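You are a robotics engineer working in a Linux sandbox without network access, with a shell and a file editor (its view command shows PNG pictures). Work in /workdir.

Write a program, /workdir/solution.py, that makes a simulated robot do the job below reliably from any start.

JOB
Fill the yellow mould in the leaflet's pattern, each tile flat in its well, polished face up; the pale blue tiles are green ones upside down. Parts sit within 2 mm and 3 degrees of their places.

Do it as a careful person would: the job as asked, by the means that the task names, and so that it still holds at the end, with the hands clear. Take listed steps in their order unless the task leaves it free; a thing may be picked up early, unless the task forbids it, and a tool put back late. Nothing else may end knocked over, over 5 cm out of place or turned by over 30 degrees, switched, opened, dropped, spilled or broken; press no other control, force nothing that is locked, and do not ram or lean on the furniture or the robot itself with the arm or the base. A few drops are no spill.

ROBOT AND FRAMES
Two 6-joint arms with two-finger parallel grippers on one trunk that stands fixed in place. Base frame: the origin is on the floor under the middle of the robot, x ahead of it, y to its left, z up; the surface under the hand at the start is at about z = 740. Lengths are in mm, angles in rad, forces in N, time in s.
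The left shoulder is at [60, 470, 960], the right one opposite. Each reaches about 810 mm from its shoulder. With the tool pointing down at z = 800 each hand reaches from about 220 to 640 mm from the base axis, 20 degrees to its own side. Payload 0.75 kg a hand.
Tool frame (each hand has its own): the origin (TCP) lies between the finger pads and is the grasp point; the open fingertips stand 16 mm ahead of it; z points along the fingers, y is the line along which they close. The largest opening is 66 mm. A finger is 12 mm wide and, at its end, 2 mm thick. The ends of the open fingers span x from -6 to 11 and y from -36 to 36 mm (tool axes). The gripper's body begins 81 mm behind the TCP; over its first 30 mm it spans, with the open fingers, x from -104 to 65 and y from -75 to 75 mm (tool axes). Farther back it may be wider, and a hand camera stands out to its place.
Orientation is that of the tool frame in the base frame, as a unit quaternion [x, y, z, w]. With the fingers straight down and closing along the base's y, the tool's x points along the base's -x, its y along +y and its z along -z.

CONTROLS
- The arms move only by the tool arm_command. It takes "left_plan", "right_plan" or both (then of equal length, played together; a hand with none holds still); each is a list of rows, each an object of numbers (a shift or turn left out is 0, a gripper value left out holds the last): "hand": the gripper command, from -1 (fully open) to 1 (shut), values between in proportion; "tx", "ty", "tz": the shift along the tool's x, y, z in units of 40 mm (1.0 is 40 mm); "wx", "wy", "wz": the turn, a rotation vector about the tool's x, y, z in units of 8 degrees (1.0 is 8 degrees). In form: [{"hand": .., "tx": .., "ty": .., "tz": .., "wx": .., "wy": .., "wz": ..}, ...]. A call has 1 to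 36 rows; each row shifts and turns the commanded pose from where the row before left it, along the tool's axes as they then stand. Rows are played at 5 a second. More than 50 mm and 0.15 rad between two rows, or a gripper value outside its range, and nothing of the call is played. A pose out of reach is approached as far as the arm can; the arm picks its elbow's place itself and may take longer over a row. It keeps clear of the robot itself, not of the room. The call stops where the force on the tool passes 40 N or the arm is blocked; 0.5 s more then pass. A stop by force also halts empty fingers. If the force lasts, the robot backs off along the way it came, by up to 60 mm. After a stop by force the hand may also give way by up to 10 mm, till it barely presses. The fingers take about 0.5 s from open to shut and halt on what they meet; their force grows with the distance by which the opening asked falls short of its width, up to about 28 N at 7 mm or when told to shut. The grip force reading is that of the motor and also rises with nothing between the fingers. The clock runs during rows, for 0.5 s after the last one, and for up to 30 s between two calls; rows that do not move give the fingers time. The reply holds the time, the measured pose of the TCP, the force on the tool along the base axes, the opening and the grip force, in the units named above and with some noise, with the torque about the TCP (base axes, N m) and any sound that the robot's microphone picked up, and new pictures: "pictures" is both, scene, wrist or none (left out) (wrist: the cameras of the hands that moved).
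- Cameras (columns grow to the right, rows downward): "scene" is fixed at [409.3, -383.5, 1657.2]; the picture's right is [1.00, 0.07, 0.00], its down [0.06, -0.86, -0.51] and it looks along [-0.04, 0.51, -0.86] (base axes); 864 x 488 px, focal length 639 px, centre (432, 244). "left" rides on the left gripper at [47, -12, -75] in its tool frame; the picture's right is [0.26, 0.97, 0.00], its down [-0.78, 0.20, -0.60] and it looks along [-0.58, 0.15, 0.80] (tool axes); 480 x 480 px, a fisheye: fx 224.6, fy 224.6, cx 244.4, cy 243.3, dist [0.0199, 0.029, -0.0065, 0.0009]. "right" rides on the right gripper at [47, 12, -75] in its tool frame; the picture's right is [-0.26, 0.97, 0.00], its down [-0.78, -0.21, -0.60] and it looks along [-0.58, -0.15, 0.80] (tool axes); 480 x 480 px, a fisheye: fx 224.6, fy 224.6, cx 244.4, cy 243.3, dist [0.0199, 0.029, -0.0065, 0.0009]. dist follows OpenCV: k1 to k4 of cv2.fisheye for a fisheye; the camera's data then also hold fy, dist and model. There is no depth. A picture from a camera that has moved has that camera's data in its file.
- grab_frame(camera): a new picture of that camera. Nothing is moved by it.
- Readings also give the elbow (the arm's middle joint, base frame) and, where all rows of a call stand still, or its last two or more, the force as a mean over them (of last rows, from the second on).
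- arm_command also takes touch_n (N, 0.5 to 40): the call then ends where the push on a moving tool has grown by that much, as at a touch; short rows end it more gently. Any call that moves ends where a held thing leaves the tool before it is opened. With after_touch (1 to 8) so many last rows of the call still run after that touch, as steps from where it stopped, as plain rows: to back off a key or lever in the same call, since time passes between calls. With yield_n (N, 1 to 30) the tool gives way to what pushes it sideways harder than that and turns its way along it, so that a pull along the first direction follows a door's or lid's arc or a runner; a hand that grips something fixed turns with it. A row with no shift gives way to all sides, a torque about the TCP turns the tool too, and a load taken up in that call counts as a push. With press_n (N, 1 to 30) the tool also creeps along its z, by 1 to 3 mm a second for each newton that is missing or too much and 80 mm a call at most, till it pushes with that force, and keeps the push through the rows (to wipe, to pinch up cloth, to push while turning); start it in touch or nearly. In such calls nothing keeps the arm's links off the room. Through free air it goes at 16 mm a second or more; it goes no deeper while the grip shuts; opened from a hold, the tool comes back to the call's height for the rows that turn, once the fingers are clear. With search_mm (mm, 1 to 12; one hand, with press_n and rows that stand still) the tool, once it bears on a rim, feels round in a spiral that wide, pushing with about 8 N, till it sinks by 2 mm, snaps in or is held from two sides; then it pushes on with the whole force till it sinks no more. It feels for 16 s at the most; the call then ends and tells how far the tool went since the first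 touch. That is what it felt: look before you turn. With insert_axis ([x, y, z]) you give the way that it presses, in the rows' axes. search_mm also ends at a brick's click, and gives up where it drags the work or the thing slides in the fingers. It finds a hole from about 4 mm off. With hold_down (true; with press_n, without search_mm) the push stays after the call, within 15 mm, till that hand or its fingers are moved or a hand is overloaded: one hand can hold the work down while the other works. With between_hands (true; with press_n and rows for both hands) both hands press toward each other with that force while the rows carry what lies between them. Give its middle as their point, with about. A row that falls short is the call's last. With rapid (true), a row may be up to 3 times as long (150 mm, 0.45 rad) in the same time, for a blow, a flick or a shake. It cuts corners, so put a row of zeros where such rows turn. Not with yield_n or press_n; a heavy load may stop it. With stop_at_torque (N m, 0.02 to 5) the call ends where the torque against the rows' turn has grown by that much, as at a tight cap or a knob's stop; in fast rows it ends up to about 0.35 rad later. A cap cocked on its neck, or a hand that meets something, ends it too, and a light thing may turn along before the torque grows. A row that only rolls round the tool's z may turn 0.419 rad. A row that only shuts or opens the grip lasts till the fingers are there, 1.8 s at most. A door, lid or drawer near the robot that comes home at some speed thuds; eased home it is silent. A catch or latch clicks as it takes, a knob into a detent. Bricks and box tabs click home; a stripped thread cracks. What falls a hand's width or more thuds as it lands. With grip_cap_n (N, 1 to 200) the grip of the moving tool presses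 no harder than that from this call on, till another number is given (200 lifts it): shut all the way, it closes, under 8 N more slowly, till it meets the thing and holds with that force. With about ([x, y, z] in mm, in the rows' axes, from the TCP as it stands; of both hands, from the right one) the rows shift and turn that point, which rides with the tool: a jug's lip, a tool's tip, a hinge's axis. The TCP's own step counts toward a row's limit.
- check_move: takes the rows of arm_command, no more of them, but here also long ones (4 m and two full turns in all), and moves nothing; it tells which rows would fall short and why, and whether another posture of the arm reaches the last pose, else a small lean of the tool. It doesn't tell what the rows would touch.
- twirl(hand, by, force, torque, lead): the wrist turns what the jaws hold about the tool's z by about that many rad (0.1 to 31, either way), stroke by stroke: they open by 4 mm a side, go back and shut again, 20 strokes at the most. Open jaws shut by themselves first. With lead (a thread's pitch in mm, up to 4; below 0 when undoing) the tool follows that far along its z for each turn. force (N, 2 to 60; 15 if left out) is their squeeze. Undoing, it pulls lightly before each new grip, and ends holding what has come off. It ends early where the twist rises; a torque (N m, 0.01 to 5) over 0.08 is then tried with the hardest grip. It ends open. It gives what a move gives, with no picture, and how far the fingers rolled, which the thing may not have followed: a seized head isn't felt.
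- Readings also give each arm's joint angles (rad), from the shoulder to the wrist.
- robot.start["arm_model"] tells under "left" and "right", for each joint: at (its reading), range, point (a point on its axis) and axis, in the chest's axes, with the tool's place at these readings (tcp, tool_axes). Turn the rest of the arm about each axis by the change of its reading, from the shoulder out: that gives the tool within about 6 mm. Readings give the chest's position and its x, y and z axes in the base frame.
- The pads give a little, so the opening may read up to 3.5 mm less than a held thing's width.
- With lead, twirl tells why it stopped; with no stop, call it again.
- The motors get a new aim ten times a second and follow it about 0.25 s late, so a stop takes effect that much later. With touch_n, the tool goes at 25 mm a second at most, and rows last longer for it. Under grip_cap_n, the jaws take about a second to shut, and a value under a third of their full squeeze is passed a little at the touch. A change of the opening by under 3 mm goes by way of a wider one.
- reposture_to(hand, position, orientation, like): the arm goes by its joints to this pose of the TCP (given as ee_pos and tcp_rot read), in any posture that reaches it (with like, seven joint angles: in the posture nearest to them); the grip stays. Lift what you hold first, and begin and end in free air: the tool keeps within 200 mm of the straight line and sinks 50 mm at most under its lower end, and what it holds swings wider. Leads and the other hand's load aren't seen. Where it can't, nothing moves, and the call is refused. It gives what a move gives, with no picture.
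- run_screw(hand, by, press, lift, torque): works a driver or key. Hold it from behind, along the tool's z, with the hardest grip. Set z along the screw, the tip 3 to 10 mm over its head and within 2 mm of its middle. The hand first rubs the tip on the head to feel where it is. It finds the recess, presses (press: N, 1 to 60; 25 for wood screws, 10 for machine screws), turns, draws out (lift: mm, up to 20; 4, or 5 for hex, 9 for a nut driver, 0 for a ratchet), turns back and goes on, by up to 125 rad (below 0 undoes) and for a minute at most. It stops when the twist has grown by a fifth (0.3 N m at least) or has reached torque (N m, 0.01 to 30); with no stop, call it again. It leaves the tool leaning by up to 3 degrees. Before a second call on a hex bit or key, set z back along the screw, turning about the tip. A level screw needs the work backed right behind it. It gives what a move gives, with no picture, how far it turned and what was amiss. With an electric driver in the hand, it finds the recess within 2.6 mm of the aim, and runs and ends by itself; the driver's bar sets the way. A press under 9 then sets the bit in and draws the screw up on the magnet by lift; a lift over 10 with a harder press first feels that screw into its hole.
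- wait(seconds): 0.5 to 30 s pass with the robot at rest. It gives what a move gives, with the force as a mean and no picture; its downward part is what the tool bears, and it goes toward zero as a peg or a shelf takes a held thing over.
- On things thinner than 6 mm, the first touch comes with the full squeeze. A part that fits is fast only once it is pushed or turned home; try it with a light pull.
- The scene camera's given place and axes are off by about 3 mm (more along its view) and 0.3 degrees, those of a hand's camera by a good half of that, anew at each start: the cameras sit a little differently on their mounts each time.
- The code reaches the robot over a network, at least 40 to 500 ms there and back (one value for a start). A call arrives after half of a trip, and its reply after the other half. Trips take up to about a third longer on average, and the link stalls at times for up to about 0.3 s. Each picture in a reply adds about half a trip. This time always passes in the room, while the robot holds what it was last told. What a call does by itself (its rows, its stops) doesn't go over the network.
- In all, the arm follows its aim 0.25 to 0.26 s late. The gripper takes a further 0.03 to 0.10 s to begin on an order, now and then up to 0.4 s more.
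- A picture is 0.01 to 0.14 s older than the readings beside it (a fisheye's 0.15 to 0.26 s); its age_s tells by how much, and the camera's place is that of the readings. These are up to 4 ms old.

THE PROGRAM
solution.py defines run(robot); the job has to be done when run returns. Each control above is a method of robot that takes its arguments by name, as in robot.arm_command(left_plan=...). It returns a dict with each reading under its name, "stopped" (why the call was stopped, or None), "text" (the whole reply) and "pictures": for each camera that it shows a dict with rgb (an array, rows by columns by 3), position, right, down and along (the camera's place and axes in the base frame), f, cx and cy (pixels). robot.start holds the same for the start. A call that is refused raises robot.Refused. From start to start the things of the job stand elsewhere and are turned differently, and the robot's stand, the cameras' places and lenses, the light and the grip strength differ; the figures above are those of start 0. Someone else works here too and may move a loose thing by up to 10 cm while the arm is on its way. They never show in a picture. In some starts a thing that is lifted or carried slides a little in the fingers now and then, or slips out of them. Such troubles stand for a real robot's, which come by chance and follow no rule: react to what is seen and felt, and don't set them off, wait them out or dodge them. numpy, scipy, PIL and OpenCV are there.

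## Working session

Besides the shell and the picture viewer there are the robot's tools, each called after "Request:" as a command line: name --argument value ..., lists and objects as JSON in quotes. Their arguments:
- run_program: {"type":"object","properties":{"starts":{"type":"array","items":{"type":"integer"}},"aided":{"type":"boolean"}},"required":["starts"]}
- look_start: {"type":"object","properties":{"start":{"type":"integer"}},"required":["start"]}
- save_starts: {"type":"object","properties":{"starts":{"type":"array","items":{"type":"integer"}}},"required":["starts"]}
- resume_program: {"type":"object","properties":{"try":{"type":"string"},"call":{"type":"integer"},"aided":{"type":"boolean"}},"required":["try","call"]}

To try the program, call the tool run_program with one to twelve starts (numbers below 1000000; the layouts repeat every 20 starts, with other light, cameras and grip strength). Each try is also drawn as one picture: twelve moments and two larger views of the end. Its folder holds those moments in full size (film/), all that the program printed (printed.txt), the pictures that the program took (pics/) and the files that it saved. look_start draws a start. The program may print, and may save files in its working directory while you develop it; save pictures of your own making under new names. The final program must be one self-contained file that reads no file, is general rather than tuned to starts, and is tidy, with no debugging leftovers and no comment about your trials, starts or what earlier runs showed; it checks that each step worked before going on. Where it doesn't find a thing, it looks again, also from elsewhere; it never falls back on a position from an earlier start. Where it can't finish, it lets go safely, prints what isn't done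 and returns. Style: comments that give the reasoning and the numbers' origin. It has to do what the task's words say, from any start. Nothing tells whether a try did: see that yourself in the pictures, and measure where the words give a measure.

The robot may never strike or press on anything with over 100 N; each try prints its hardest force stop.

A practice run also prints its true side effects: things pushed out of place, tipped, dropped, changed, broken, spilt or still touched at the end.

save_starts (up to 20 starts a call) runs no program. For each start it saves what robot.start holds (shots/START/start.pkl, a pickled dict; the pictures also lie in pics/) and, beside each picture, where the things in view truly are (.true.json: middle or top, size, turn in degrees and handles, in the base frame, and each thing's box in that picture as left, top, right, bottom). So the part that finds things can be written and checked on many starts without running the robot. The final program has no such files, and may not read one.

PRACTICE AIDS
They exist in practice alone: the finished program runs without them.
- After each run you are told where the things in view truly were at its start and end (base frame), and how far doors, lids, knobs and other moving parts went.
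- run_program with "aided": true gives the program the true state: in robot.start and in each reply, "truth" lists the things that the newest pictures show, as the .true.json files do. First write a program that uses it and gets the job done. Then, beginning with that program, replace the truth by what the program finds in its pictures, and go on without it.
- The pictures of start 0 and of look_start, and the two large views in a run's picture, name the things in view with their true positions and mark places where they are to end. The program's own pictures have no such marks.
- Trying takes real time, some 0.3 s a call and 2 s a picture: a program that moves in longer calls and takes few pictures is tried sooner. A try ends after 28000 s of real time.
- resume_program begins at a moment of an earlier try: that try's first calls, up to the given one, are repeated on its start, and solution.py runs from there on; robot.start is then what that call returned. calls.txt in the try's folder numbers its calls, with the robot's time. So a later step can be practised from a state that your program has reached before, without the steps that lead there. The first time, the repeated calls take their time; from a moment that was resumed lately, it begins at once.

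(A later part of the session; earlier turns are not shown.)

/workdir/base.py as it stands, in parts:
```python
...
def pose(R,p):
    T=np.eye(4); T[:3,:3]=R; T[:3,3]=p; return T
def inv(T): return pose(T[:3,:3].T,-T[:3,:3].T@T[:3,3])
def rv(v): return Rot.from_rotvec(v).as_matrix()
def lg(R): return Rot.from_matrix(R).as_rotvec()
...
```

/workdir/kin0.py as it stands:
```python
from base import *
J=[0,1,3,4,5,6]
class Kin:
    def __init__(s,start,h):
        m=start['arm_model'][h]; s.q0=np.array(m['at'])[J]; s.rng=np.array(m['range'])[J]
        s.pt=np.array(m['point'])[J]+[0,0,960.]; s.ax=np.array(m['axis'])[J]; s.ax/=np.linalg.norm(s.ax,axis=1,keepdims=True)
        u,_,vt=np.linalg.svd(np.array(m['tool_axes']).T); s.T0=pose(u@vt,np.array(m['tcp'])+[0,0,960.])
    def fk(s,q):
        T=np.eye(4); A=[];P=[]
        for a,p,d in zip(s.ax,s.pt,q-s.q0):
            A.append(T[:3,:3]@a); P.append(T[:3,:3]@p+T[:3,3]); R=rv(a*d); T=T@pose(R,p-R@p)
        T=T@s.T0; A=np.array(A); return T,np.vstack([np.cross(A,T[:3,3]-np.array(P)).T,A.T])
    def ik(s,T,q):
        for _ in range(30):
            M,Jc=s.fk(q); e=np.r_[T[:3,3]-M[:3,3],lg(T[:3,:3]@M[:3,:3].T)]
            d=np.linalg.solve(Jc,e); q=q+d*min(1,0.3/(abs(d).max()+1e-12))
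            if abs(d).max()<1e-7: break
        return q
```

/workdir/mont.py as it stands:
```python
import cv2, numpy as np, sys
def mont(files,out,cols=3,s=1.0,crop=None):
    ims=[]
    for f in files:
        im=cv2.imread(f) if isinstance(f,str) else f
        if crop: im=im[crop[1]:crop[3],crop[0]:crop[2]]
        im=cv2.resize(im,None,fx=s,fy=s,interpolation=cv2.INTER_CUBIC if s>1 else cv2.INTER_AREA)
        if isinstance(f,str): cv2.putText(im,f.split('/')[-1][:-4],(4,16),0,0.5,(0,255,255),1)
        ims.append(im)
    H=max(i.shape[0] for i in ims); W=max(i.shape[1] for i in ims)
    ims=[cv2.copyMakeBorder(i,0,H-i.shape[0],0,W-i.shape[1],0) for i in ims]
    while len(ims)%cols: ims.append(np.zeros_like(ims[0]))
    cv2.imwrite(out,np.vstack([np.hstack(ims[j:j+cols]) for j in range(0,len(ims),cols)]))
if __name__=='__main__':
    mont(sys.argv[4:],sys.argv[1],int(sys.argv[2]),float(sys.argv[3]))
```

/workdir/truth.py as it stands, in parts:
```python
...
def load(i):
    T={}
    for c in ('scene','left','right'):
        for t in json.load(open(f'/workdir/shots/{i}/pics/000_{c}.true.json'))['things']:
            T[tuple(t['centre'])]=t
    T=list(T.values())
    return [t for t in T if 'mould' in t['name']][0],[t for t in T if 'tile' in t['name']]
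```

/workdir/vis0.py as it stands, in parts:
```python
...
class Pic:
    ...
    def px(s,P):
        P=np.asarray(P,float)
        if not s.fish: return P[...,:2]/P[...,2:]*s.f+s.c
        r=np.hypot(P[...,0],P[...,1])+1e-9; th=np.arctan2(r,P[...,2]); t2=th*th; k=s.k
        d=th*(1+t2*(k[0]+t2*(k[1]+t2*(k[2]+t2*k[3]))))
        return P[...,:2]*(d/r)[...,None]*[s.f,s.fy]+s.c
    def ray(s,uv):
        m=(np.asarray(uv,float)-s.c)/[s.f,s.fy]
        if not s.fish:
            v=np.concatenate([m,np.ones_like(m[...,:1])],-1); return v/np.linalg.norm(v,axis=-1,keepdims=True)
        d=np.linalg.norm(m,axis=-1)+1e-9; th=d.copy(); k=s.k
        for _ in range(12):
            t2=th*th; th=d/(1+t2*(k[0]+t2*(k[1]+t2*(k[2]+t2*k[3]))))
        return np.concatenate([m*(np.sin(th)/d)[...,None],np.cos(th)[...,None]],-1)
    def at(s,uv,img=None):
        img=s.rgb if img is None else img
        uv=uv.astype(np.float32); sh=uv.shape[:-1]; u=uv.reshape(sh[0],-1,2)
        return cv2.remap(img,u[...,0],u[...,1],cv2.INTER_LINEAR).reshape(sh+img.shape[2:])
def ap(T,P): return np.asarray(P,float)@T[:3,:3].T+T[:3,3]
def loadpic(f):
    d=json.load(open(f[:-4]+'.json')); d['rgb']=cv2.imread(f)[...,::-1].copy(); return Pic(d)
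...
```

```bash
cd /workdir; R=$(ls -d runs/*|tail -1); grep -E '^real|^\{' $R/printed.txt | cut -c1-900; cat > t4.py <<E
from kin0 import *
st=pickle.load(open('shots/0/start.pkl','rb')); k=Kin(st,'left')
L=pickle.load(open('$R/log.pkl','rb'))
q00=None; last=None
for tag,h,T,r in L:
    q=np.array(r['left_joint angles'])[J]; qc=k.ik(T,q); p=np.array(r['left_ee_pos'])
    if tag=='low': q00=qc; Jc=k.fk(q)[1]; p0=p
    if tag[0]=='j':
        j=int(tag[1])
        if tag!=last: print('\n',tag,'lever',np.linalg.norm(Jc[:3,j]).round(),'cmd:q:mm along/other'); pj=pl
        u=Jc[:3,j]/(np.linalg.norm(Jc[:3,j])+1e-9); d=p-pj
        print(f'{(qc-q00)[j]*1e3:.0f}:{(q-q00)[j]*1e3:.0f}:{d@u:.1f}/{np.linalg.norm(d-u*(d@u)):.1f}',end='  ')
    elif tag in('rep','dither'): print('\n',tag,p-T[:3,3],((qc-q)*1e3).round(),end='')
    last=tag; pl=p
E
python3 t4.py
```

```text
{'stopped': None, 'text': 'left hand would fall short: row 2 (row 2: the arm is stretched; short by 655.0 mm and 0.0 rad; no clear posture reaches the last pose from here)', 'left hand would fall short': 'row 2 (row 2: the arm is stretched; short by 655.0 mm and 0.0 rad; no clear posture reaches the last pose from here)', 'truth': [{'name': 'sample mould', 'centre': [412.0, 215.0, 744.0], 'size': [220.0, 220.0, 8.0], 'yaw': 7.0, 'tilt': 0, 'foot_top_z': [740.0, 748.0]}, {'name': 'red mosaic tile', 'centre': [588.0, 491.0, 760.0], 'size': [48.0, 48.0, 8.0], 'yaw': -76.0, 'tilt': 0, 'foot_top_z': [756.0, 764.0]}, {'name': 'green mosaic tile', 'centre': [355.0, 435.0, 760.0], 'size': [48.0, 48.0, 8.0], 'yaw': -75.0, 'tilt': 0, 'foot_top_z': [756.0, 764.0]}, {'name': 'green mosaic tile', 'centre': [493.0, -27.0, 760.0], 'size': [48.0, 48.0, 8.0], 'yaw': -99.0, 'tilt': 180, 'foot_top_z': [756
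real 132.95628309249878
real 171.76817774772644
real 178.36329317092896

 j4 lever 200.0 cmd:q:mm along/other
1:-4:-0.2/0.1  2:-4:-0.3/0.1  3:-4:-0.4/0.1  4:-3:-0.5/0.2  5:-3:-0.9/0.2  6:-3:-1.0/0.3  7:15:-1.7/0.3  8:15:-1.8/0.3  7:15:-2.0/0.4  6:17:-2.0/0.4  5:17:-2.1/0.4  4:17:-2.2/0.5  3:6:-4.4/0.8  2:6:-4.4/0.7  1:6:-4.4/0.7  -0:6:-4.3/0.7  -1:6:-4.3/0.7  -2:1:-5.0/0.3  -3:1:-5.0/0.3  -4:1:-5.0/0.3  -5:1:-5.0/0.3  -6:-4:-6.1/0.2  -7:-4:-6.1/0.3  -8:-3:-5.8/0.4  -0:-3:-5.4/0.4  
 j3 lever 165.0 cmd:q:mm along/other
3:8:0.0/1.1  6:8:-0.0/1.5  9:9:0.0/1.5  12:9:0.1/1.2  15:25:2.7/1.4  18:25:2.8/1.3  21:25:2.8/1.2  24:25:2.8/1.2  21:25:2.8/1.2  18:25:2.8/1.0  15:23:2.2/1.2  12:22:2.1/1.3  9:22:2.1/1.3  6:11:0.3/0.2  3:11:0.2/0.5  0:8:-0.5/0.7  -3:8:-0.5/0.8  -6:4:-0.8/1.1  -9:4:-0.9/1.1  -12:1:-1.6/2.0  -15:-3:-2.0/1.9  -18:-10:-3.3/1.7  -21:-10:-3.4/1.7  -24:-18:-5.0/1.1  0:2:-1.5/1.2  
 j5 lever 0.0 cmd:q:mm along/other
3:-2:-0.1/0.1  6:0:-0.8/0.4  9:0:-0.8/0.3  12:0:-0.7/0.2  15:1:-0.6/0.2  18:5:-1.1/1.2  21:5:-1.1/1.2  18:5:-1.0/1.2  15:5:-1.1/1.3  12:5:-0.0/1.9  9:5:-0.1/1.7  6:5:-0.1/1.7  3:0:-0.3/1.7  0:0:-0.3/1.7  -3:0:-0.3/1.6  -6:-2:-0.9/0.4  -9:-2:-0.9/0.4  -12:-2:-0.8/0.4  -15:-7:-0.2/0.3  -18:-7:-0.2/0.4  -21:-9:-0.2/0.4  0:-7:-0.5/0.5  
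 j1 lever 506.0 cmd:q:mm along/other
1:1:0.0/0.5  3:1:0.4/0.4  4:1:0.9/1.0  6:1:0.8/0.5  7:1:0.9/0.6  9:1:0.9/0.3  11:1:1.0/0.3  12:1:1.0/0.5  13:3:2.9/1.1  15:3:2.9/1.0  13:5:3.1/0.9  12:5:3.3/1.2  10:5:3.2/1.1  9:5:3.2/1.3  7:5:3.5/1.8  6:5:3.6/2.5  4:5:3.6/2.5  3:5:3.3/1.8  1:5:2.9/0.9  -0:5:2.9/0.9  -1:5:3.0/1.3  -3:5:2.9/1.4  -5:5:3.0/2.0  -6:3:2.4/0.6  -8:3:2.3/0.6  -9:3:2.3/0.8  -11:3:2.2/0.7  -12:3:2.4/1.7  -14:3:2.2/1.8  -15:3:2.1/1.7  0:3:1.7/0.9  
 j0 lever 477.0 cmd:q:mm along/other
1:0:0.0/0.6  2:0:0.0/0.6  3:0:0.0/0.6  4:0:0.1/0.6  5:0:0.2/0.3  6:0:0.3/0.3  7:2:0.4/0.1  8:2:0.5/0.1  9:2:0.6/0.2  10:4:1.6/0.4  9:4:1.7/0.4  8:4:1.8/0.5  7:4:1.9/0.5  6:5:1.9/0.5  5:5:2.0/0.5  4:5:2.0/0.6  3:5:2.0/0.6  2:4:1.9/0.6  1:4:1.9/0.7  0:4:1.9/0.7  -1:4:1.9/0.7  -2:4:1.9/0.7  -3:2:0.9/0.7  -4:0:-0.0/0.5  -5:0:-0.2/0.6  -6:0:-0.2/0.6  -7:0:-0.3/0.6  -8:-3:-1.2/0.6  -9:-3:-1.5/0.7  -10:-3:-1.7/0.7  0:-3:-1.5/0.9  
 rep [-0.3 -5.1  5.5] [ -4.   9.   4. -16.   1.   4.]
 rep [-0.4 -6.1  5.2] [-7.  9.  6. -9. -1. -1.]
 rep [-0.2 -5.6  6.2] [-7. 11.  4. -6. -1. -3.]
 rep [-0.2 -4.8  4.6] [ -4.   7.   4. -11.  -1.   4.]
 rep [ 0.2 -5.1  4.8] [ -4.   9.   4. -11.   3.   4.]
 rep [-0.6 -6.4  6. ] [-7. 11.  4. -9.  3. -0.]
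 dither [-1.9 -1.6  1.9] [-2.  4.  2. -9. -8.  7.]
 dither [ 0.2 -1.3  0.4] [ 2.  2. -1. -9.  6.  6.]
 dither [-1.2 -1.1  0.1] [  2.   2.  -3. -11.   4.   9.]
 dither [-0.2  0.3  0.8] [ 3.  2. -1. -9.  1. 11.]
 dither [ 0.1 -3.2 -0.6] [-2. -5.  7. -8.  1. 11.]
```

```bash
cd /workdir; cat > t5.py <<E
from kin0 import *
st=pickle.load(open('shots/0/start.pkl','rb')); k=Kin(st,'left')
L=pickle.load(open('runs/004_start0/log.pkl','rb'))
np.set_printoptions(precision=1,formatter={'float':lambda x:'%5.1f'%x})
for tag,h,T,r in L[:52]:
    q=np.array(r['left_joint angles'])[J]; qc=k.ik(T,q); p=np.array(r['left_ee_pos'])
    if tag=='low': q00=qc; p0=p
    print(tag,((qc-q00)*1e3).round().astype(int),((q-q00)*1e3).round().astype(int),p-p0,k.fk(q)[0][:3,3]-p,np.array(r['left_ft_force']))
E
python3 t5.py
```

```text
low [0 0 0 0 0 0] [  4 -11  15   6  -3  -2] [  0.0   0.0   0.0] [  0.4  -0.3   0.4] [ -9.6   6.8   2.9]
j4 [0 0 0 0 1 0] [  4 -11  15   6  -4  -2] [  0.2  -0.1   0.1] [  0.3  -0.3   0.3] [ -8.0   5.2   2.7]
j4 [0 0 0 0 2 0] [  4 -11  15   6  -4  -2] [  0.3  -0.1   0.1] [  0.2  -0.3   0.3] [ -9.3   5.2   2.9]
j4 [0 0 0 0 3 0] [ 4 -9 14  6 -4 -2] [  0.4  -0.2   0.1] [  0.1  -0.3  -0.5] [ -7.9   5.7   2.0]
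j4 [0 0 0 0 4 0] [ 4 -9 14  6 -3 -2] [  0.5  -0.2   0.2] [ -0.1  -0.1  -0.6] [ -8.1   6.8   0.9]
j4 [0 0 0 0 5 0] [ 4 -9 14  6 -3 -2] [  0.8  -0.4   0.2] [ -0.4   0.1  -0.6] [ -9.0   5.5   2.2]
j4 [0 0 0 0 6 0] [ 4 -9 12  6 -3 -2] [  0.9  -0.4   0.2] [  0.1  -0.4  -0.1] [ -9.0   6.4   2.1]
j4 [0 0 0 0 7 0] [ 4 -2 -2  6 15 -2] [  1.4  -1.0   0.3] [ -0.1  -0.0  -0.0] [ -9.9   5.7   1.9]
j4 [0 0 0 0 8 0] [ 4 -2 -4  6 15 -2] [  1.5  -1.0   0.3] [  0.4  -0.4   0.5] [-10.4   6.4   1.2]
j4 [0 0 0 0 7 0] [ 4 -2 -4  6 15 -2] [  1.7  -1.1   0.4] [  0.2  -0.3   0.4] [ -9.4   5.5   2.2]
j4 [0 0 0 0 6 0] [ 4 -2 -4  6 17 -2] [  1.7  -1.1   0.4] [ -0.1  -0.1   0.4] [ -9.6   6.6   1.7]
j4 [0 0 0 0 5 0] [ 4  0 -4  6 17 -2] [  1.8  -1.1   0.4] [ -0.5   0.1  -0.6] [ -9.6   6.4   2.2]
j4 [0 0 0 0 4 0] [ 4  0 -6  6 17 -2] [  1.9  -1.2   0.5] [ -0.0  -0.2  -0.2] [ -8.8   5.1   2.1]
j4 [0 0 0 0 3 0] [ 4  0 -6  4  6 -2] [  3.9  -2.1   0.6] [ -0.0  -0.4  -0.3] [  0.0  -0.8   0.5]
j4 [0 0 0 0 2 0] [ 4  0 -6  6  6 -2] [  3.8  -2.2   0.6] [ -0.1  -0.5  -0.3] [ -0.3   0.4   1.7]
j4 [0 0 0 0 1 0] [ 4  0 -6  6  6 -2] [  3.8  -2.2   0.5] [ -0.1  -0.5  -0.2] [ -0.7   1.0   0.7]
j4 [0 0 0 0 0 0] [ 4  0 -6  6  6 -2] [  3.8  -2.1   0.5] [ -0.1  -0.6  -0.2] [ -0.7  -0.1   1.5]
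j4 [ 0  0  0  0 -1  0] [ 4  0 -6  6  6 -2] [  3.8  -2.1   0.5] [ -0.1  -0.6  -0.2] [ -4.2   2.8   1.0]
j4 [ 0  0  0  0 -2  0] [ 4  0 -6  6  1 -2] [  4.2  -2.8   0.2] [  0.3  -0.5   0.1] [  0.1  -0.4   2.1]
j4 [ 0  0  0  0 -3  0] [ 4  0 -6  8  1 -2] [  4.2  -2.8   0.2] [  0.1  -0.8   0.1] [  0.2   0.0   1.2]
j4 [ 0  0  0  0 -4  0] [ 4  0 -6  8  1 -2] [  4.2  -2.7   0.1] [  0.1  -0.9   0.2] [ -1.0  -0.1   0.9]
j4 [ 0  0  0  0 -5  0] [ 4  0 -6  8  1 -2] [  4.2  -2.7   0.1] [  0.1  -0.9   0.2] [  0.0  -0.6   1.3]
j4 [ 0  0  0  0 -6  0] [ 2  0 -4  8 -4 -4] [  5.1  -3.4  -0.1] [ -0.0   0.5  -0.1] [  2.1  -2.6   0.3]
j4 [ 0  0  0  0 -7  0] [ 2  0 -4  8 -4 -4] [  5.1  -3.3  -0.1] [ -0.0   0.4  -0.1] [  1.0  -1.6   0.6]
j4 [ 0  0  0  0 -8  0] [ 2  0 -4  8 -3 -4] [  4.9  -3.1  -0.2] [ -0.0   0.3  -0.0] [ -3.1   1.2   1.1]
j4 [0 0 0 0 0 0] [ 2  0 -4  8 -3 -4] [  4.6  -2.9  -0.3] [  0.3   0.1   0.1] [  3.1  -3.3   0.3]
j3 [0 0 0 3 0 0] [ 2  0 -4  8  4 -4] [  3.7  -2.3  -0.5] [  0.1   0.3   0.3] [ -1.0  -0.5   1.2]
j3 [0 0 0 6 0 0] [ 2  0 -4  8  6 -4] [  3.4  -2.0  -0.5] [  0.0   0.2   0.3] [ -3.4   2.1   0.9]
j3 [0 0 0 9 0 0] [ 2  0 -4  9  6 -2] [  3.4  -2.1  -0.5] [ -0.1   0.2   0.3] [ -1.8   2.2   0.7]
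j3 [ 0  0  0 12  0  0] [ 2  0 -4  9  4  1] [  3.6  -2.3  -0.5] [  0.1   0.1   0.3] [ -2.2   2.9   0.6]
j3 [ 0  0  0 15  0  0] [ 2  0 -4 25  4 -7] [  1.9  -4.3  -0.1] [  0.2  -0.0  -0.1] [ -3.7   2.1   1.0]
j3 [ 0  0  0 18  0  0] [ 2  0 -4 25  4 -7] [  1.9  -4.4  -0.1] [  0.2   0.1  -0.1] [ -2.0   1.1   1.9]
j3 [ 0  0  0 21  0  0] [ 2  0 -4 25  4 -6] [  2.0  -4.5  -0.1] [  0.1   0.2  -0.1] [ -2.2   1.8   0.5]
j3 [ 0  0  0 24  0  0] [ 2  0 -4 25  4 -6] [  2.0  -4.5  -0.1] [  0.1   0.2  -0.1] [ -3.1   1.4   0.9]
j3 [ 0  0  0 21  0  0] [ 2  0 -6 25  4 -6] [  2.0  -4.5  -0.1] [  0.7  -0.2   0.4] [ -1.9   2.7   1.1]
j3 [ 0  0  0 18  0  0] [ 2  1 -6 25  3 -6] [  2.2  -4.6  -0.2] [  0.6  -0.2   0.1] [ -0.9  -0.1   1.0]
j3 [ 0  0  0 15  0  0] [ 2  1 -6 23  4 -6] [  2.3  -4.0  -0.2] [  0.5  -0.4   0.0] [ -3.1   0.4  -0.1]
j3 [ 0  0  0 12  0  0] [ 2  1 -6 22  6 -6] [  2.3  -3.8  -0.2] [  0.3  -0.2   0.0] [ -3.8   1.8   1.4]
j3 [0 0 0 9 0 0] [ 2  1 -6 22  6 -6] [  2.3  -3.8  -0.2] [  0.3  -0.2   0.0] [ -3.0   2.2   0.1]
j3 [0 0 0 6 0 0] [ 2  1 -6 11  1 -2] [  4.3  -3.0  -0.4] [  0.1  -0.1   0.2] [  3.8  -3.4   1.5]
j3 [0 0 0 3 0 0] [ 2  1 -4 11 -1 -2] [  4.3  -2.9  -0.7] [ -0.2  -0.0   0.0] [  5.5  -3.9   0.4]
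j3 [0 0 0 0 0 0] [ 2  1 -4  8 -1 -2] [  4.5  -2.2  -0.8] [ -0.1  -0.3   0.1] [  0.7  -0.2  -0.2]
j3 [ 0  0  0 -3  0  0] [ 2  1 -4  8 -1 -2] [  4.4  -2.2  -0.8] [  0.0  -0.3   0.1] [  1.7  -0.2   0.2]
j3 [ 0  0  0 -6  0  0] [ 2  1 -4  4  1 -2] [  4.3  -1.7  -0.8] [  0.2  -0.0   0.1] [ -2.6   2.1   0.5]
j3 [ 0  0  0 -9  0  0] [ 2  1 -4  4  1 -2] [  4.3  -1.6  -0.8] [  0.2  -0.1   0.1] [  3.7  -1.5  -0.8]
j3 [  0   0   0 -12   0   0] [ 2  1 -4  1  6 -4] [  4.0  -0.5  -0.9] [ -0.0  -0.2   0.2] [ -2.9   1.9   0.7]
j3 [  0   0   0 -15   0   0] [ 2  1 -4 -3  6 -6] [  4.3  -0.2  -0.9] [  0.1  -0.0   0.2] [  0.6  -0.3   0.3]
j3 [  0   0   0 -18   0   0] [  2   1  -4 -10   4  -4] [  5.2   0.7  -0.8] [  0.2  -0.2   0.1] [  0.5  -1.4  -0.2]
j3 [  0   0   0 -21   0   0] [  2   1  -4 -10   4  -4] [  5.2   0.8  -0.8] [  0.2  -0.3   0.1] [  1.2  -0.5   0.6]
j3 [  0   0   0 -24   0   0] [  2   1  -4 -18   1  -2] [  6.7   1.8  -0.8] [ -0.1  -0.6   0.1] [  3.8  -2.9  -0.7]
j3 [0 0 0 0 0 0] [ 2  1 -4  2  1 -2] [  4.7  -1.1  -1.0] [ -0.0  -0.4   0.3] [  1.2  -0.7  -0.5]
j5 [0 0 0 0 0 3] [ 2  1 -2  2  1 -2] [  4.6  -1.2  -1.1] [ -0.5   0.2  -0.1] [  2.4  -2.3   0.3]
```

```bash
cd /workdir; cat > t6.py <<E
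from kin0 import *
import matplotlib
E
python3 t6.py 2>&1 | tail -1; cat > t6.py <<E
from kin0 import *
st=pickle.load(open('shots/0/start.pkl','rb')); k=Kin(st,'left')
L=pickle.load(open('runs/004_start0/log.pkl','rb'))
E=[];Tq=[];X=[];W=[]
for i,(tag,h,T,r) in enumerate(L[:-3]):
    if tag=='up': continue
    q=np.array(r['left_joint angles'])[J]; qc=k.ik(T,q); M,Jc=k.fk(q)
    w=np.r_[np.array(r['left_ft_force'])/1e3,r['left_moment']]
    E.append((qc-q)*1e3); Tq.append(Jc.T@w)
    if i<27: print(E[-1].round(),Tq[-1].round(2))
E=np.array(E);Tq=np.array(Tq)
A=np.c_[E,np.ones(len(E))]; K=np.linalg.lstsq(A,Tq,rcond=None)[0]; print((K.T*1e3).round()); print((A@K-Tq).std(0),Tq.std(0))
E
python3 t6.py
```

```text
ModuleNotFoundError: No module named 'matplotlib'
[ -4.  11. -15.  -6.   3.   2.] [ 0.13  0.67  3.71 -0.    2.43 -0.06]
[ -4.  11. -15.  -6.   5.   2.] [ 0.27  0.44  2.98  0.06  2.03 -0.03]
[ -4.  11. -15.  -6.   6.   2.] [ 0.65  0.48  3.28  0.21  2.2  -0.04]
[ -4.   9. -14.  -6.   7.   2.] [ 0.03  0.76  3.18  0.    2.01 -0.01]
[ -4.   9. -14.  -6.   7.   2.] [-0.31  1.23  3.56 -0.17  1.98 -0.04]
[ -4.   9. -14.  -6.   8.   2.] [ 0.44  0.61  3.23  0.14  1.99 -0.03]
[ -4.   9. -12.  -6.   9.   2.] [ 0.12  0.74  3.44 -0.02  2.08 -0.06]
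[-4.  2.  2. -6. -8.  2.] [0.53 0.91 3.62 0.16 2.18 0.05]
[-4.  2.  4. -6. -7.  2.] [0.39 1.33 4.04 0.13 2.3  0.06]
[-4.  2.  4. -6. -8.  2.] [0.45 0.64 3.31 0.19 2.04 0.07]
[ -4.   2.   4.  -6. -11.   2.] [ 0.15  1.01  3.72  0.03  2.19 -0.  ]
[ -4.  -0.   4.  -6. -12.   2.] [0.21 0.75 3.55 0.05 2.16 0.02]
[ -4.  -0.   6.  -6. -13.   2.] [0.46 0.59 3.09 0.17 1.91 0.05]
[-4. -0.  6. -4. -3.  2.] [ 0.3  -0.22 -0.19  0.09  0.01  0.01]
[-4. -0.  6. -6. -4.  2.] [-0.06 -0.6  -0.11 -0.08  0.23 -0.01]
[-4. -0.  6. -6. -5.  2.] [-0.23 -0.04  0.35 -0.09  0.33  0.04]
[-4. -0.  6. -6. -6.  2.] [ 0.19 -0.56 -0.11  0.04  0.17  0.05]
[-4. -0.  6. -6. -7.  2.] [ 0.04  0.38  1.62 -0.01  1.02  0.06]
[-4. -0.  6. -6. -3.  2.] [ 0.04 -0.93 -0.51  0.03  0.07  0.09]
[-4. -0.  6. -8. -4.  2.] [-0.1  -0.51 -0.27 -0.03  0.06  0.04]
[-4. -0.  6. -8. -5.  2.] [ 0.28 -0.18  0.18  0.09  0.28  0.04]
[-4. -0.  6. -8. -6.  2.] [ 0.21 -0.58 -0.35  0.06  0.03  0.02]
[-2. -0.  4. -8. -2.  4.] [ 0.38 -0.54 -1.11  0.11 -0.49  0.04]
[-2. -0.  4. -8. -3.  4.] [ 0.3  -0.72 -0.93  0.1  -0.49  0.04]
[-2. -0.  4. -8. -5.  4.] [ 0.37 -0.14  0.76  0.09  0.49  0.04]
[-2. -0.  4. -8.  3.  4.] [ 0.35 -0.99 -1.8   0.13 -0.98  0.06]
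[-2. -0.  4. -5. -4.  4.] [ 0.4  -0.6  -0.22  0.18 -0.01  0.08]
[[ -46.   10.   -2.  -11.   -6.   12. -110.]
 [  18.  -88. -163.    4. -129.   -7.   -5.]
 [  76.   41. -323.   24. -353.  -14.  475.]
 [ -15.    4.   -1.  -21.   -2.  -12. -130.]
 [  42.   64. -164.   21. -199.   -6.  370.]
 [  -0.    3.    1.  -14.   -2.  -13.  -71.]]
[0.25 0.38 0.72 0.11 0.38 0.06] [0.29 0.8  1.5  0.14 0.85 0.08]
```

```bash
cd /workdir; python3 -c "
from mont import *
mont(['runs/004_start0/pics/'+f for f in sorted(__import__('os').listdir('runs/004_start0/pics')) if f.endswith('left.png')][-1:],'v/a.png',1,3.6,(130,0,480,370))"
```

```text
(no output)
```

View /workdir/v/a.png

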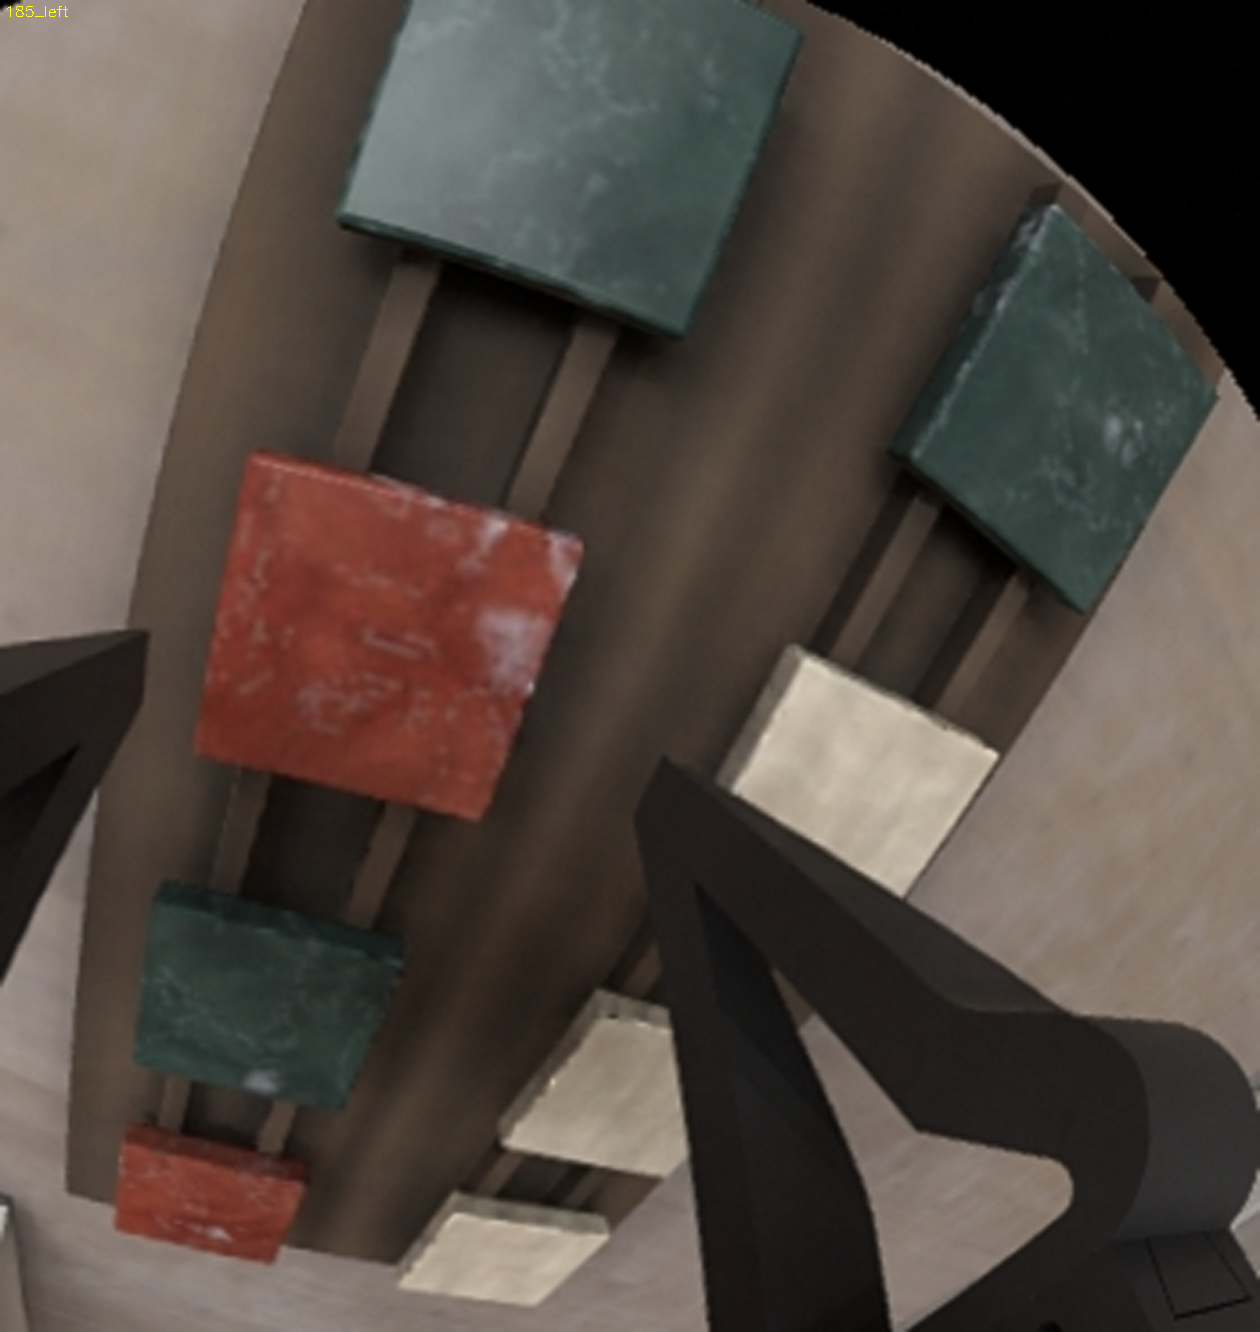

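```bash
cd /workdir; cat > t7.py <<'E'
from vis0 import *
from kin0 import *
from mont import mont
ims=[]
for i in range(20):
    st=pickle.load(open(f'shots/{i}/start.pkl','rb'))
    s=''
    for h in ('left','right'):
        k=Kin(st,h); p=Pic(st['pictures'][h]); X=inv(k.T0)@p.T
        s+=f" {h} {X[:3,3].round(1)} {np.degrees(lg(X[:3,:3])).round(1)} f{p.f} {p.c} {p.k[0]}"
        if i<12:
            im=cv2.resize(st['pictures'][h]['rgb'][140:270,130:370,::-1],None,fx=4,fy=4,interpolation=cv2.INTER_CUBIC)
            for y in(-33,33):
              for x in (-6,6):
                u=(p.px(ap(inv(X),[x,y,16]))-[130,140]+.5)*4; cv2.circle(im,tuple(int(a) for a in u),4,(0,0,255),-1)
            ims.append(im)
    print(i,s)
mont(ims,'v/a.png',4,0.42)
E
python3 t7.py
```

```text
0  left [ 46.7 -12.1 -74.8] [-31.2 -24.   72.3] f224.6 [244.4 243.3] 0.0199 right [ 46.8  13.1 -76.3] [-25.8 -33.4 100.6] f224.6 [244.4 243.3] 0.0199
1  left [ 46.9 -13.3 -74.8] [-31.1 -24.   72.4] f224.6 [244.4 243.3] 0.0199 right [ 47.1  11.8 -76.3] [-25.6 -33.4 100.8] f224.6 [244.4 243.3] 0.0199
2  left [ 47.7 -12.1 -74.5] [-31.3 -24.   72.4] f224.6 [244.4 243.3] 0.0199 right [ 47.9  13.  -76.3] [-25.8 -33.3 100.8] f224.6 [244.4 243.3] 0.0199
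3  left [ 47.7 -12.1 -74.7] [-31.2 -24.   72.4] f224.6 [244.4 243.3] 0.0199 right [ 47.6  13.  -76.1] [-25.7 -33.3 100.7] f224.6 [244.4 243.3] 0.0199
4  left [ 47.9 -12.4 -74.7] [-31.1 -24.   72.5] f224.6 [244.4 243.3] 0.0199 right [ 48.3  12.6 -76.3] [-25.7 -33.4 100.9] f224.6 [244.4 243.3] 0.0199
5  left [ 47.6 -13.4 -74.7] [-31.2 -23.9  72.5] f224.6 [244.4 243.3] 0.0199 right [ 47.9  11.8 -76.5] [-25.7 -33.3 100.8] f224.6 [244.4 243.3] 0.0199
6  left [ 47.7 -12.7 -74.6] [-31.2 -24.   72.5] f224.6 [244.4 243.3] 0.0199 right [ 48.   12.5 -76. ] [-25.7 -33.4 100.9] f224.6 [244.4 243.3] 0.0199
7  left [ 47.1 -11.5 -74.6] [-31.2 -24.   72.4] f224.6 [244.4 243.3] 0.0199 right [ 47.1  13.8 -76.4] [-25.7 -33.4 100.7] f224.6 [244.4 243.3] 0.0199
8  left [ 47.7 -12.9 -74.8] [-31.2 -23.9  72.5] f224.6 [244.4 243.3] 0.0199 right [ 47.8  12.1 -76. ] [-25.7 -33.3 100.9] f224.6 [244.4 243.3] 0.0199
9  left [ 47.2 -11.7 -74.7] [-31.2 -24.   72.4] f224.6 [244.4 243.3] 0.0199 right [ 46.9  13.5 -76.1] [-25.7 -33.4 100.8] f224.6 [244.4 243.3] 0.0199
10  left [ 46.6 -13.  -74.7] [-31.2 -24.   72.5] f224.6 [244.4 243.3] 0.0199 right [ 46.5  11.9 -76.2] [-25.7 -33.4 100.9] f224.6 [244.4 243.3] 0.0199
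11  left [ 46.4 -11.9 -74.7] [-31.  -23.9  72.5] f224.6 [244.4 243.3] 0.0199 right [ 46.6  13.  -76.4] [-25.5 -33.3 100.8] f224.6 [244.4 243.3] 0.0199
12  left [ 46.4 -13.2 -74.6] [-31.1 -23.9  72.5] f224.6 [244.4 243.3] 0.0199 right [ 46.4  11.8 -76.4] [-25.6 -33.3 100.8] f224.6 [244.4 243.3] 0.0199
13  left [ 46.8 -11.6 -74.5] [-31.1 -23.9  72.5] f224.6 [244.4 243.3] 0.0199 right [ 46.9  13.5 -76.2] [-25.6 -33.3 100.8] f224.6 [244.4 243.3] 0.0199
14  left [ 46.7 -13.5 -74.6] [-31.2 -24.   72.4] f224.6 [244.4 243.3] 0.0199 right [ 46.7  11.5 -76.3] [-25.7 -33.4 100.7] f224.6 [244.4 243.3] 0.0199
15  left [ 46.7 -12.3 -74.6] [-31.  -24.   72.5] f224.6 [244.4 243.3] 0.0199 right [ 46.3  12.7 -76.2] [-25.5 -33.3 100.8] f224.6 [244.4 243.3] 0.0199
16  left [ 47.  -13.3 -74.7] [-31.1 -24.   72.4] f224.6 [244.4 243.3] 0.0199 right [ 47.3  11.4 -76.4] [-25.7 -33.4 100.8] f224.6 [244.4 243.3] 0.0199
17  left [ 47.3 -13.3 -74.7] [-31.1 -24.   72.5] f224.6 [244.4 243.3] 0.0199 right [ 47.4  11.6 -76.2] [-25.6 -33.4 100.8] f224.6 [244.4 243.3] 0.0199
18  left [ 47.8 -13.  -74.6] [-31.2 -23.9  72.5] f224.6 [244.4 243.3] 0.0199 right [ 48.   12.  -76.3] [-25.6 -33.3 100.8] f224.6 [244.4 243.3] 0.0199
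19  left [ 46.5 -11.9 -74.7] [-31.1 -23.9  72.4] f224.6 [244.4 243.3] 0.0199 right [ 46.3  13.  -76.2] [-25.6 -33.3 100.8] f224.6 [244.4 243.3] 0.0199
```

View /workdir/v/a.png

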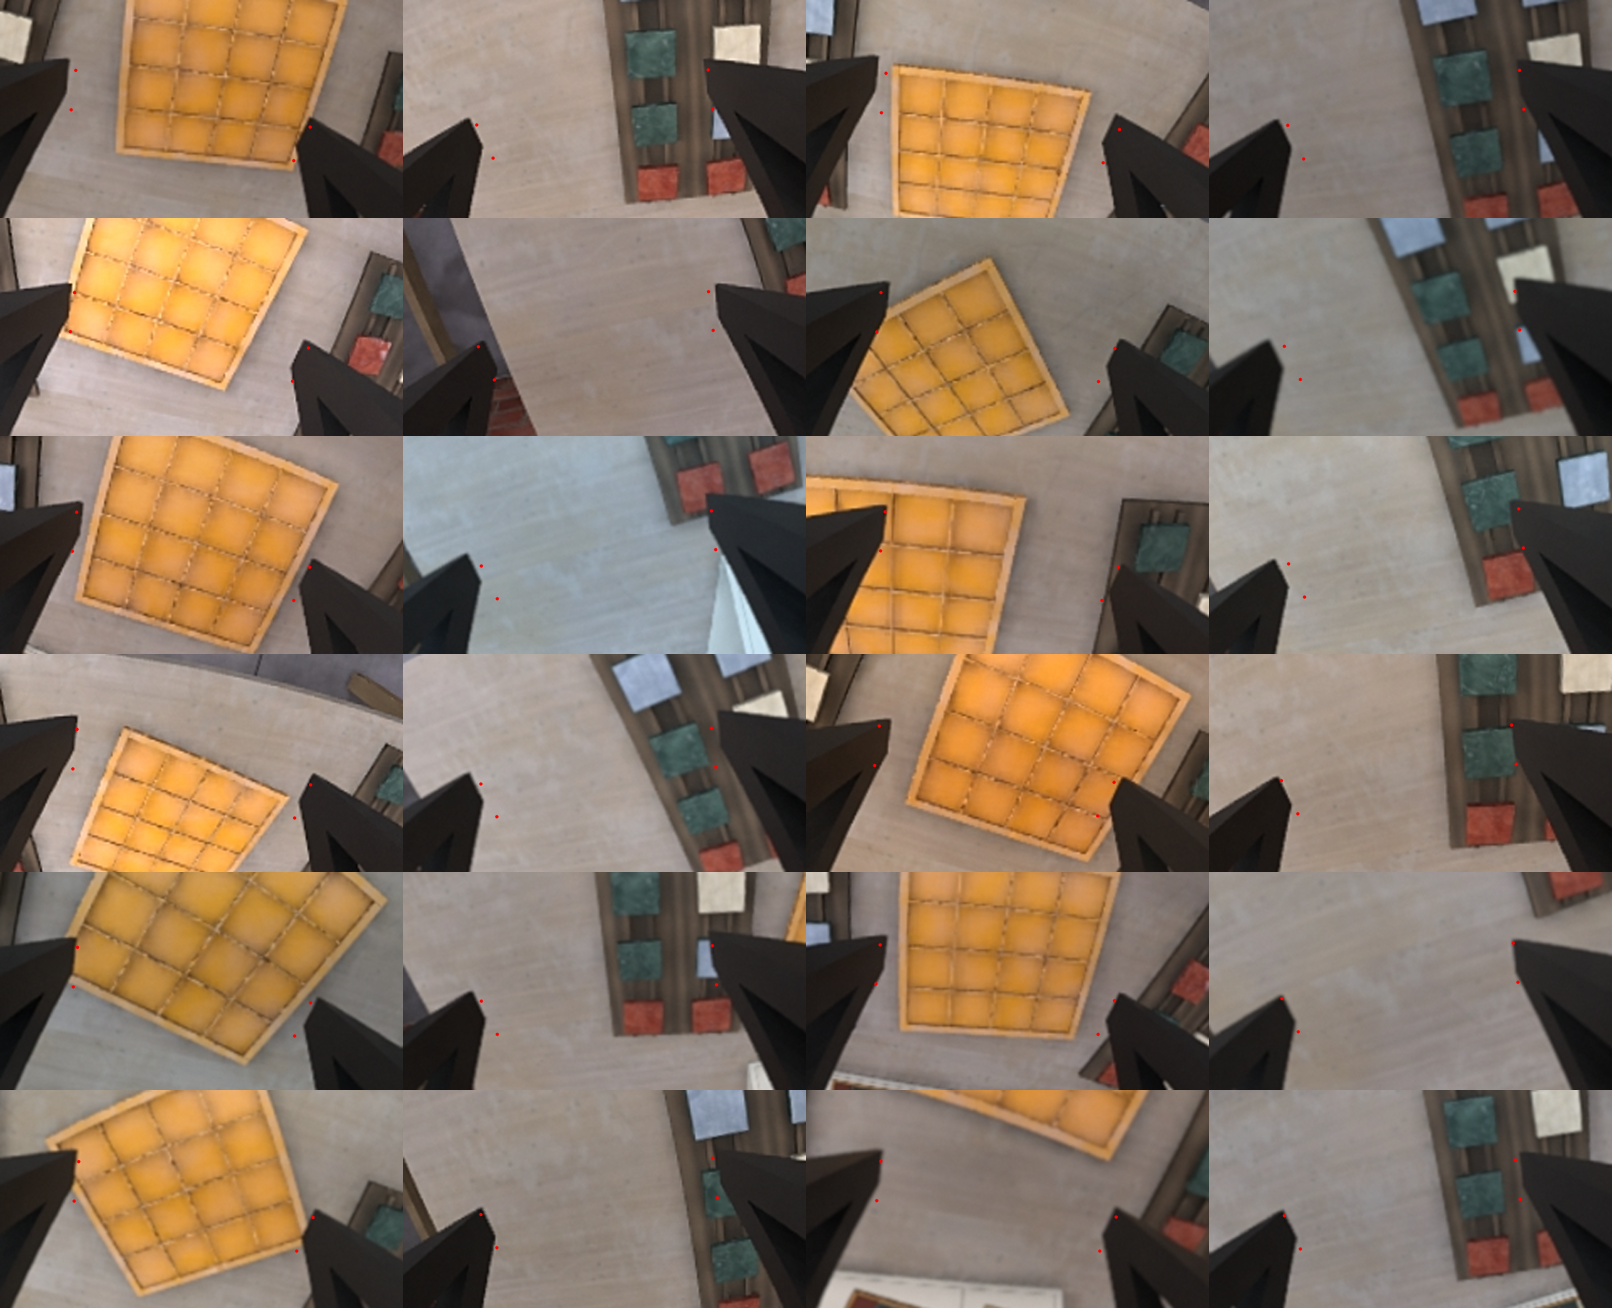

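```bash
cd /workdir; cat > t8.py <<'E'
from vis0 import *
from kin0 import *
from scipy.ndimage import gaussian_filter1d
def edge(p,uv,n,t,W):
    s=np.arange(-W-4,W+4.01,0.5)
    pr=np.mean([p.at(uv[:,None]+n[:,None]*s[None,:,None]+t[:,None]*a) for a in (-1,0,1)],0).mean(2)
    r=gaussian_filter1d(pr,1.6,order=1,axis=1)[:,7:-7]*2; pr=pr[:,7:-7]; s=s[7:-7]
    i=r[:,1:-1].argmax(1)+1; a=np.arange(len(i)); y0,y1,y2=r[a,i-1],r[a,i],r[a,i+1]
    return s[i]+0.25*(y0-y2)/np.minimum(y0-2*y1+y2,-1e-6),(y1>8)&(y1>=y0)&(y1>=y2)
# model: per finger, y measured outward from the pad face
par0=np.array([4.,-4.,16,-13,-45, 2,  12,-22,22])
def segs(par):
    xa,xb,zt,xc,zc,th,xo,zo,yo=par
    return [([xa,0,zt],[xb,0,zt],4),([xb,0,zt],[xc,0,zc],24),([xo,yo,zo],[xa,th,zt],20)]
def pts(par,w):
    X=[];D=[];S=[];I=[]
    for sg in (-1,1):
        for j,(a,b,n) in enumerate(segs(par)):
            a=np.array(a,float);b=np.array(b,float)
            for f in (np.linspace(.06,.9,n) if j==1 else np.linspace(.25,.75,n) if j==0 else np.linspace(.2,.94,n)):
                X.append((a+(b-a)*f+[0,w/2,0])*[1,sg,1]); D.append((b-a)*[1,sg,1]/np.linalg.norm(b-a)); S.append(sg); I.append(j)
    return np.array(X),np.array(D),np.array(S),np.array(I)
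def meas(p,Xc,par,w,W):
    X,D,S,I=pts(par,w); T=inv(Xc)
    uv=p.px(ap(T,X)); t=p.px(ap(T,X+D*.1))-uv; t/=np.linalg.norm(t,axis=1,keepdims=True); n=np.stack([-t[:,1],t[:,0]],1)*S[:,None]
    d,ok=edge(p,uv,n,t,W); return uv+n*d[:,None],n,ok
if __name__=='__main__':
  st=pickle.load(open('shots/0/start.pkl','rb')); k=Kin(st,'left'); p=Pic(st['pictures']['left']); X=inv(k.T0)@p.T
  def bp(uv,ax,v):
    r=X[:3,:3]@p.ray(np.array(uv)/2.6-.3); return X[:3,3]+r*(v-X[ax,3])/r[ax]
  for uv in [(444,457),(441,505),(345,700),(262,920)]: print(bp(uv,1,-33))
  for uv in [(820,547),(797,592),(830,800),(856,1000)]: print(bp(uv,1,33))
  # outer edge: triangulate between the two fingers
  def f(x):
    o=[]
    for sg,uvs in((-1,[(420,457),(110,513)]),(1,[(835,555),(1070,724)])):
        a=ap(inv(X),[x[0],sg*(33+x[1]),16]); b=ap(inv(X),[x[2],sg*(33+x[3]),-22]); nn=np.cross(a,b); nn/=np.linalg.norm(nn)
        o+=[224*nn@p.ray(np.array(u)/2.6-.3) for u in uvs]
    return o
  print(least_squares(f,[4,2,12,20]).x)
E
python3 t8.py
```

```text
[ 12.01 -33.     7.45]
[  3.07 -33.     8.93]
[ -2.61 -33.   -30.79]
[ -6.74 -33.   -56.39]
[ 8.13 33.   17.34]
[-2.48 33.   17.9 ]
[-11.69  33.   -24.59]
[-16.48  33.   -53.44]
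[ 3.7  18.15  2.27 60.88]
```

```bash
cd /workdir; cat > t9.py <<'E'
from t8 import *
from mont import mont
cams=[]
for i in range(20):
    st=pickle.load(open(f'shots/{i}/start.pkl','rb'))
    for h in ('left','right'):
        k=Kin(st,h); p=Pic(st['pictures'][h]); X=inv(k.T0)@p.T
        X[:3,3]=[47,-12.5,-74.7] if h=='left' else [47,12.5,-76.2]
        v=[(p,st[h+'_gripper_width'])]
        if i==0 and h=='left': v+=[(loadpic(f'runs/003_start0/pics/{n}_left.png'),w) for n,w in (('080',49.9),('081',32.8))]
        cams.append([X,v,np.zeros(6)])
par=np.array([8.5,-1.,15,-11.5,-45, 1.5,  14,-18,18])
def mount(X,x): return pose(rv(x[:3])@X[:3,:3],X[:3,3]+x[3:])
sig=np.array([.003]*3+[1.5]*3)
def res(X,x,par,obs):
    return np.concatenate([((p.px(ap(inv(mount(X,x)),pts(par,w)[0]))-q)*n).sum(1)[ok] for p,w,q,n,ok in obs])
for it,W in enumerate((14,9,5,3,2,2,2)):
    O=[]
    for c in cams:
        X,v,x=c; obs=[(p,w)+meas(p,mount(X,x),par,w,W) for p,w in v]; O.append(obs)
        c[2]=least_squares(lambda x:np.r_[res(X,x,par,obs),x/sig*.3],x,loss='soft_l1',f_scale=.3*W/2,x_scale=sig).x
    # Schur step on the shared model
    H=np.eye(9)*1e-2; b=np.zeros(9); rr=[]
    for (X,v,x),obs in zip(cams,O):
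        r=res(X,x,par,obs); w=1/np.sqrt(np.sqrt(1+(r/.3)**2)); rr.append(np.median(abs(r)))
        A=np.array([(res(X,x+np.eye(6)[j]*sig*1e-2,par,obs)-r)*100 for j in range(6)]).T*w[:,None]
        B=np.array([(res(X,x,par+np.eye(9)[j]*1e-2,obs)-r)*100 for j in range(9)]).T*w[:,None]
        Hi=np.linalg.inv(A.T@A+np.eye(6)*.09); ga=A.T@(r*w)+.09*x/sig
        H+=B.T@B-B.T@A@Hi@A.T@B; b+=B.T@(r*w)-B.T@A@Hi@ga
    H[6,6]+=0; H[7,7]+=1e3
    par=par-np.linalg.solve(H,b); xs=np.array([c[2] for c in cams]); print(W,par,np.mean(rr).round(3),'mean',xs.mean(0)*[57,57,57,1,1,1],'sd',xs.std(0)*[57,57,57,1,1,1])
print(xs[0::2].mean(0),xs[1::2].mean(0)); print(xs[:6]*[57,57,57,1,1,1]); print(np.round(rr,2))
ims=[]
for c in (cams[0],cams[5],cams[9]):
  for p,w in c[1][:2]:
    im=cv2.resize(p.rgb[...,::-1].astype(np.uint8),None,fx=2,fy=2)
    for u in p.px(ap(inv(mount(c[0],c[2])),pts(par,w)[0])): cv2.circle(im,tuple(int(a*2+.5) for a in u),1,(0,0,255),-1)
    ims.append(im[300:800,100:900])
mont(ims,'v/a.png',2)
E
python3 t9.py
```

```text
14 [  8.64  -1.24  17.27 -17.67 -75.23   1.13  16.65 -18.    13.32] 0.283 mean [-0.04  0.25 -0.06 -0.06  0.22 -3.16] sd [1.72 0.6  0.77 1.37 3.77 2.41]
9 [  9.47  -1.41  16.54 -12.43 -49.26  -2.61  18.9  -18.     3.11] 0.193 mean [-0.1   0.48 -0.02 -0.49  0.16  0.07] sd [1.68 0.38 0.65 1.21 3.53 2.13]
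5 [  9.6   -1.25  16.86 -12.88 -52.11  -2.56  18.88 -18.     4.67] 0.132 mean [-0.1   0.05  0.04 -0.21  0.24 -0.56] sd [1.5  0.33 0.55 1.13 2.69 2.19]
3 [  9.64  -1.24  16.69 -12.02 -46.61  -2.71  18.71 -18.     5.17] 0.11 mean [-0.11 -0.    0.02  0.03  0.2  -0.01] sd [1.54 0.22 0.51 1.1  2.83 2.14]
2 [  9.66  -1.23  16.62 -11.56 -43.96  -2.72  18.65 -18.     5.35] 0.099 mean [-0.12  0.02  0.02  0.    0.2  -0.08] sd [1.53 0.18 0.5  1.09 2.83 2.14]
2 [  9.66  -1.23  16.59 -10.94 -40.28  -2.69  18.6  -18.     5.53] 0.098 mean [-0.13  0.02  0.01  0.    0.18 -0.13] sd [1.52 0.18 0.5  1.09 2.81 2.15]
2 [  9.66  -1.22  16.58 -10.18 -35.79  -2.66  18.57 -18.     5.63] 0.097 mean [-0.13  0.02  0.01  0.01  0.17 -0.14] sd [1.51 0.18 0.5  1.11 2.79 2.15]
[ 0.02  0.    0.    0.07  2.72 -0.69] [-0.03 -0.   -0.   -0.05 -2.37  0.42]
[[ 0.53  0.41 -0.4  -1.59  2.75  0.62]
 [-1.86 -0.   -0.11 -0.65 -1.77  0.55]
 [ 1.12 -0.15  0.09 -0.63  3.83 -1.48]
 [-1.65 -0.03 -0.15 -0.83 -2.74  1.95]
 [ 1.15  0.24  0.01  1.74  3.91 -2.26]
 [-1.5   0.23 -0.11  2.1  -4.32 -1.45]]
[0.36 0.09 0.08 0.1  0.09 0.09 0.11 0.11 0.09 0.09 0.1  0.11 0.09 0.15 0.08 0.1  0.08 0.11 0.1  0.08 0.09 0.07 0.09 0.09 0.11 0.09 0.09 0.1  0.1  0.07 0.08
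 0.07 0.09 0.06 0.08 0.07 0.09 0.07 0.07 0.09]
```

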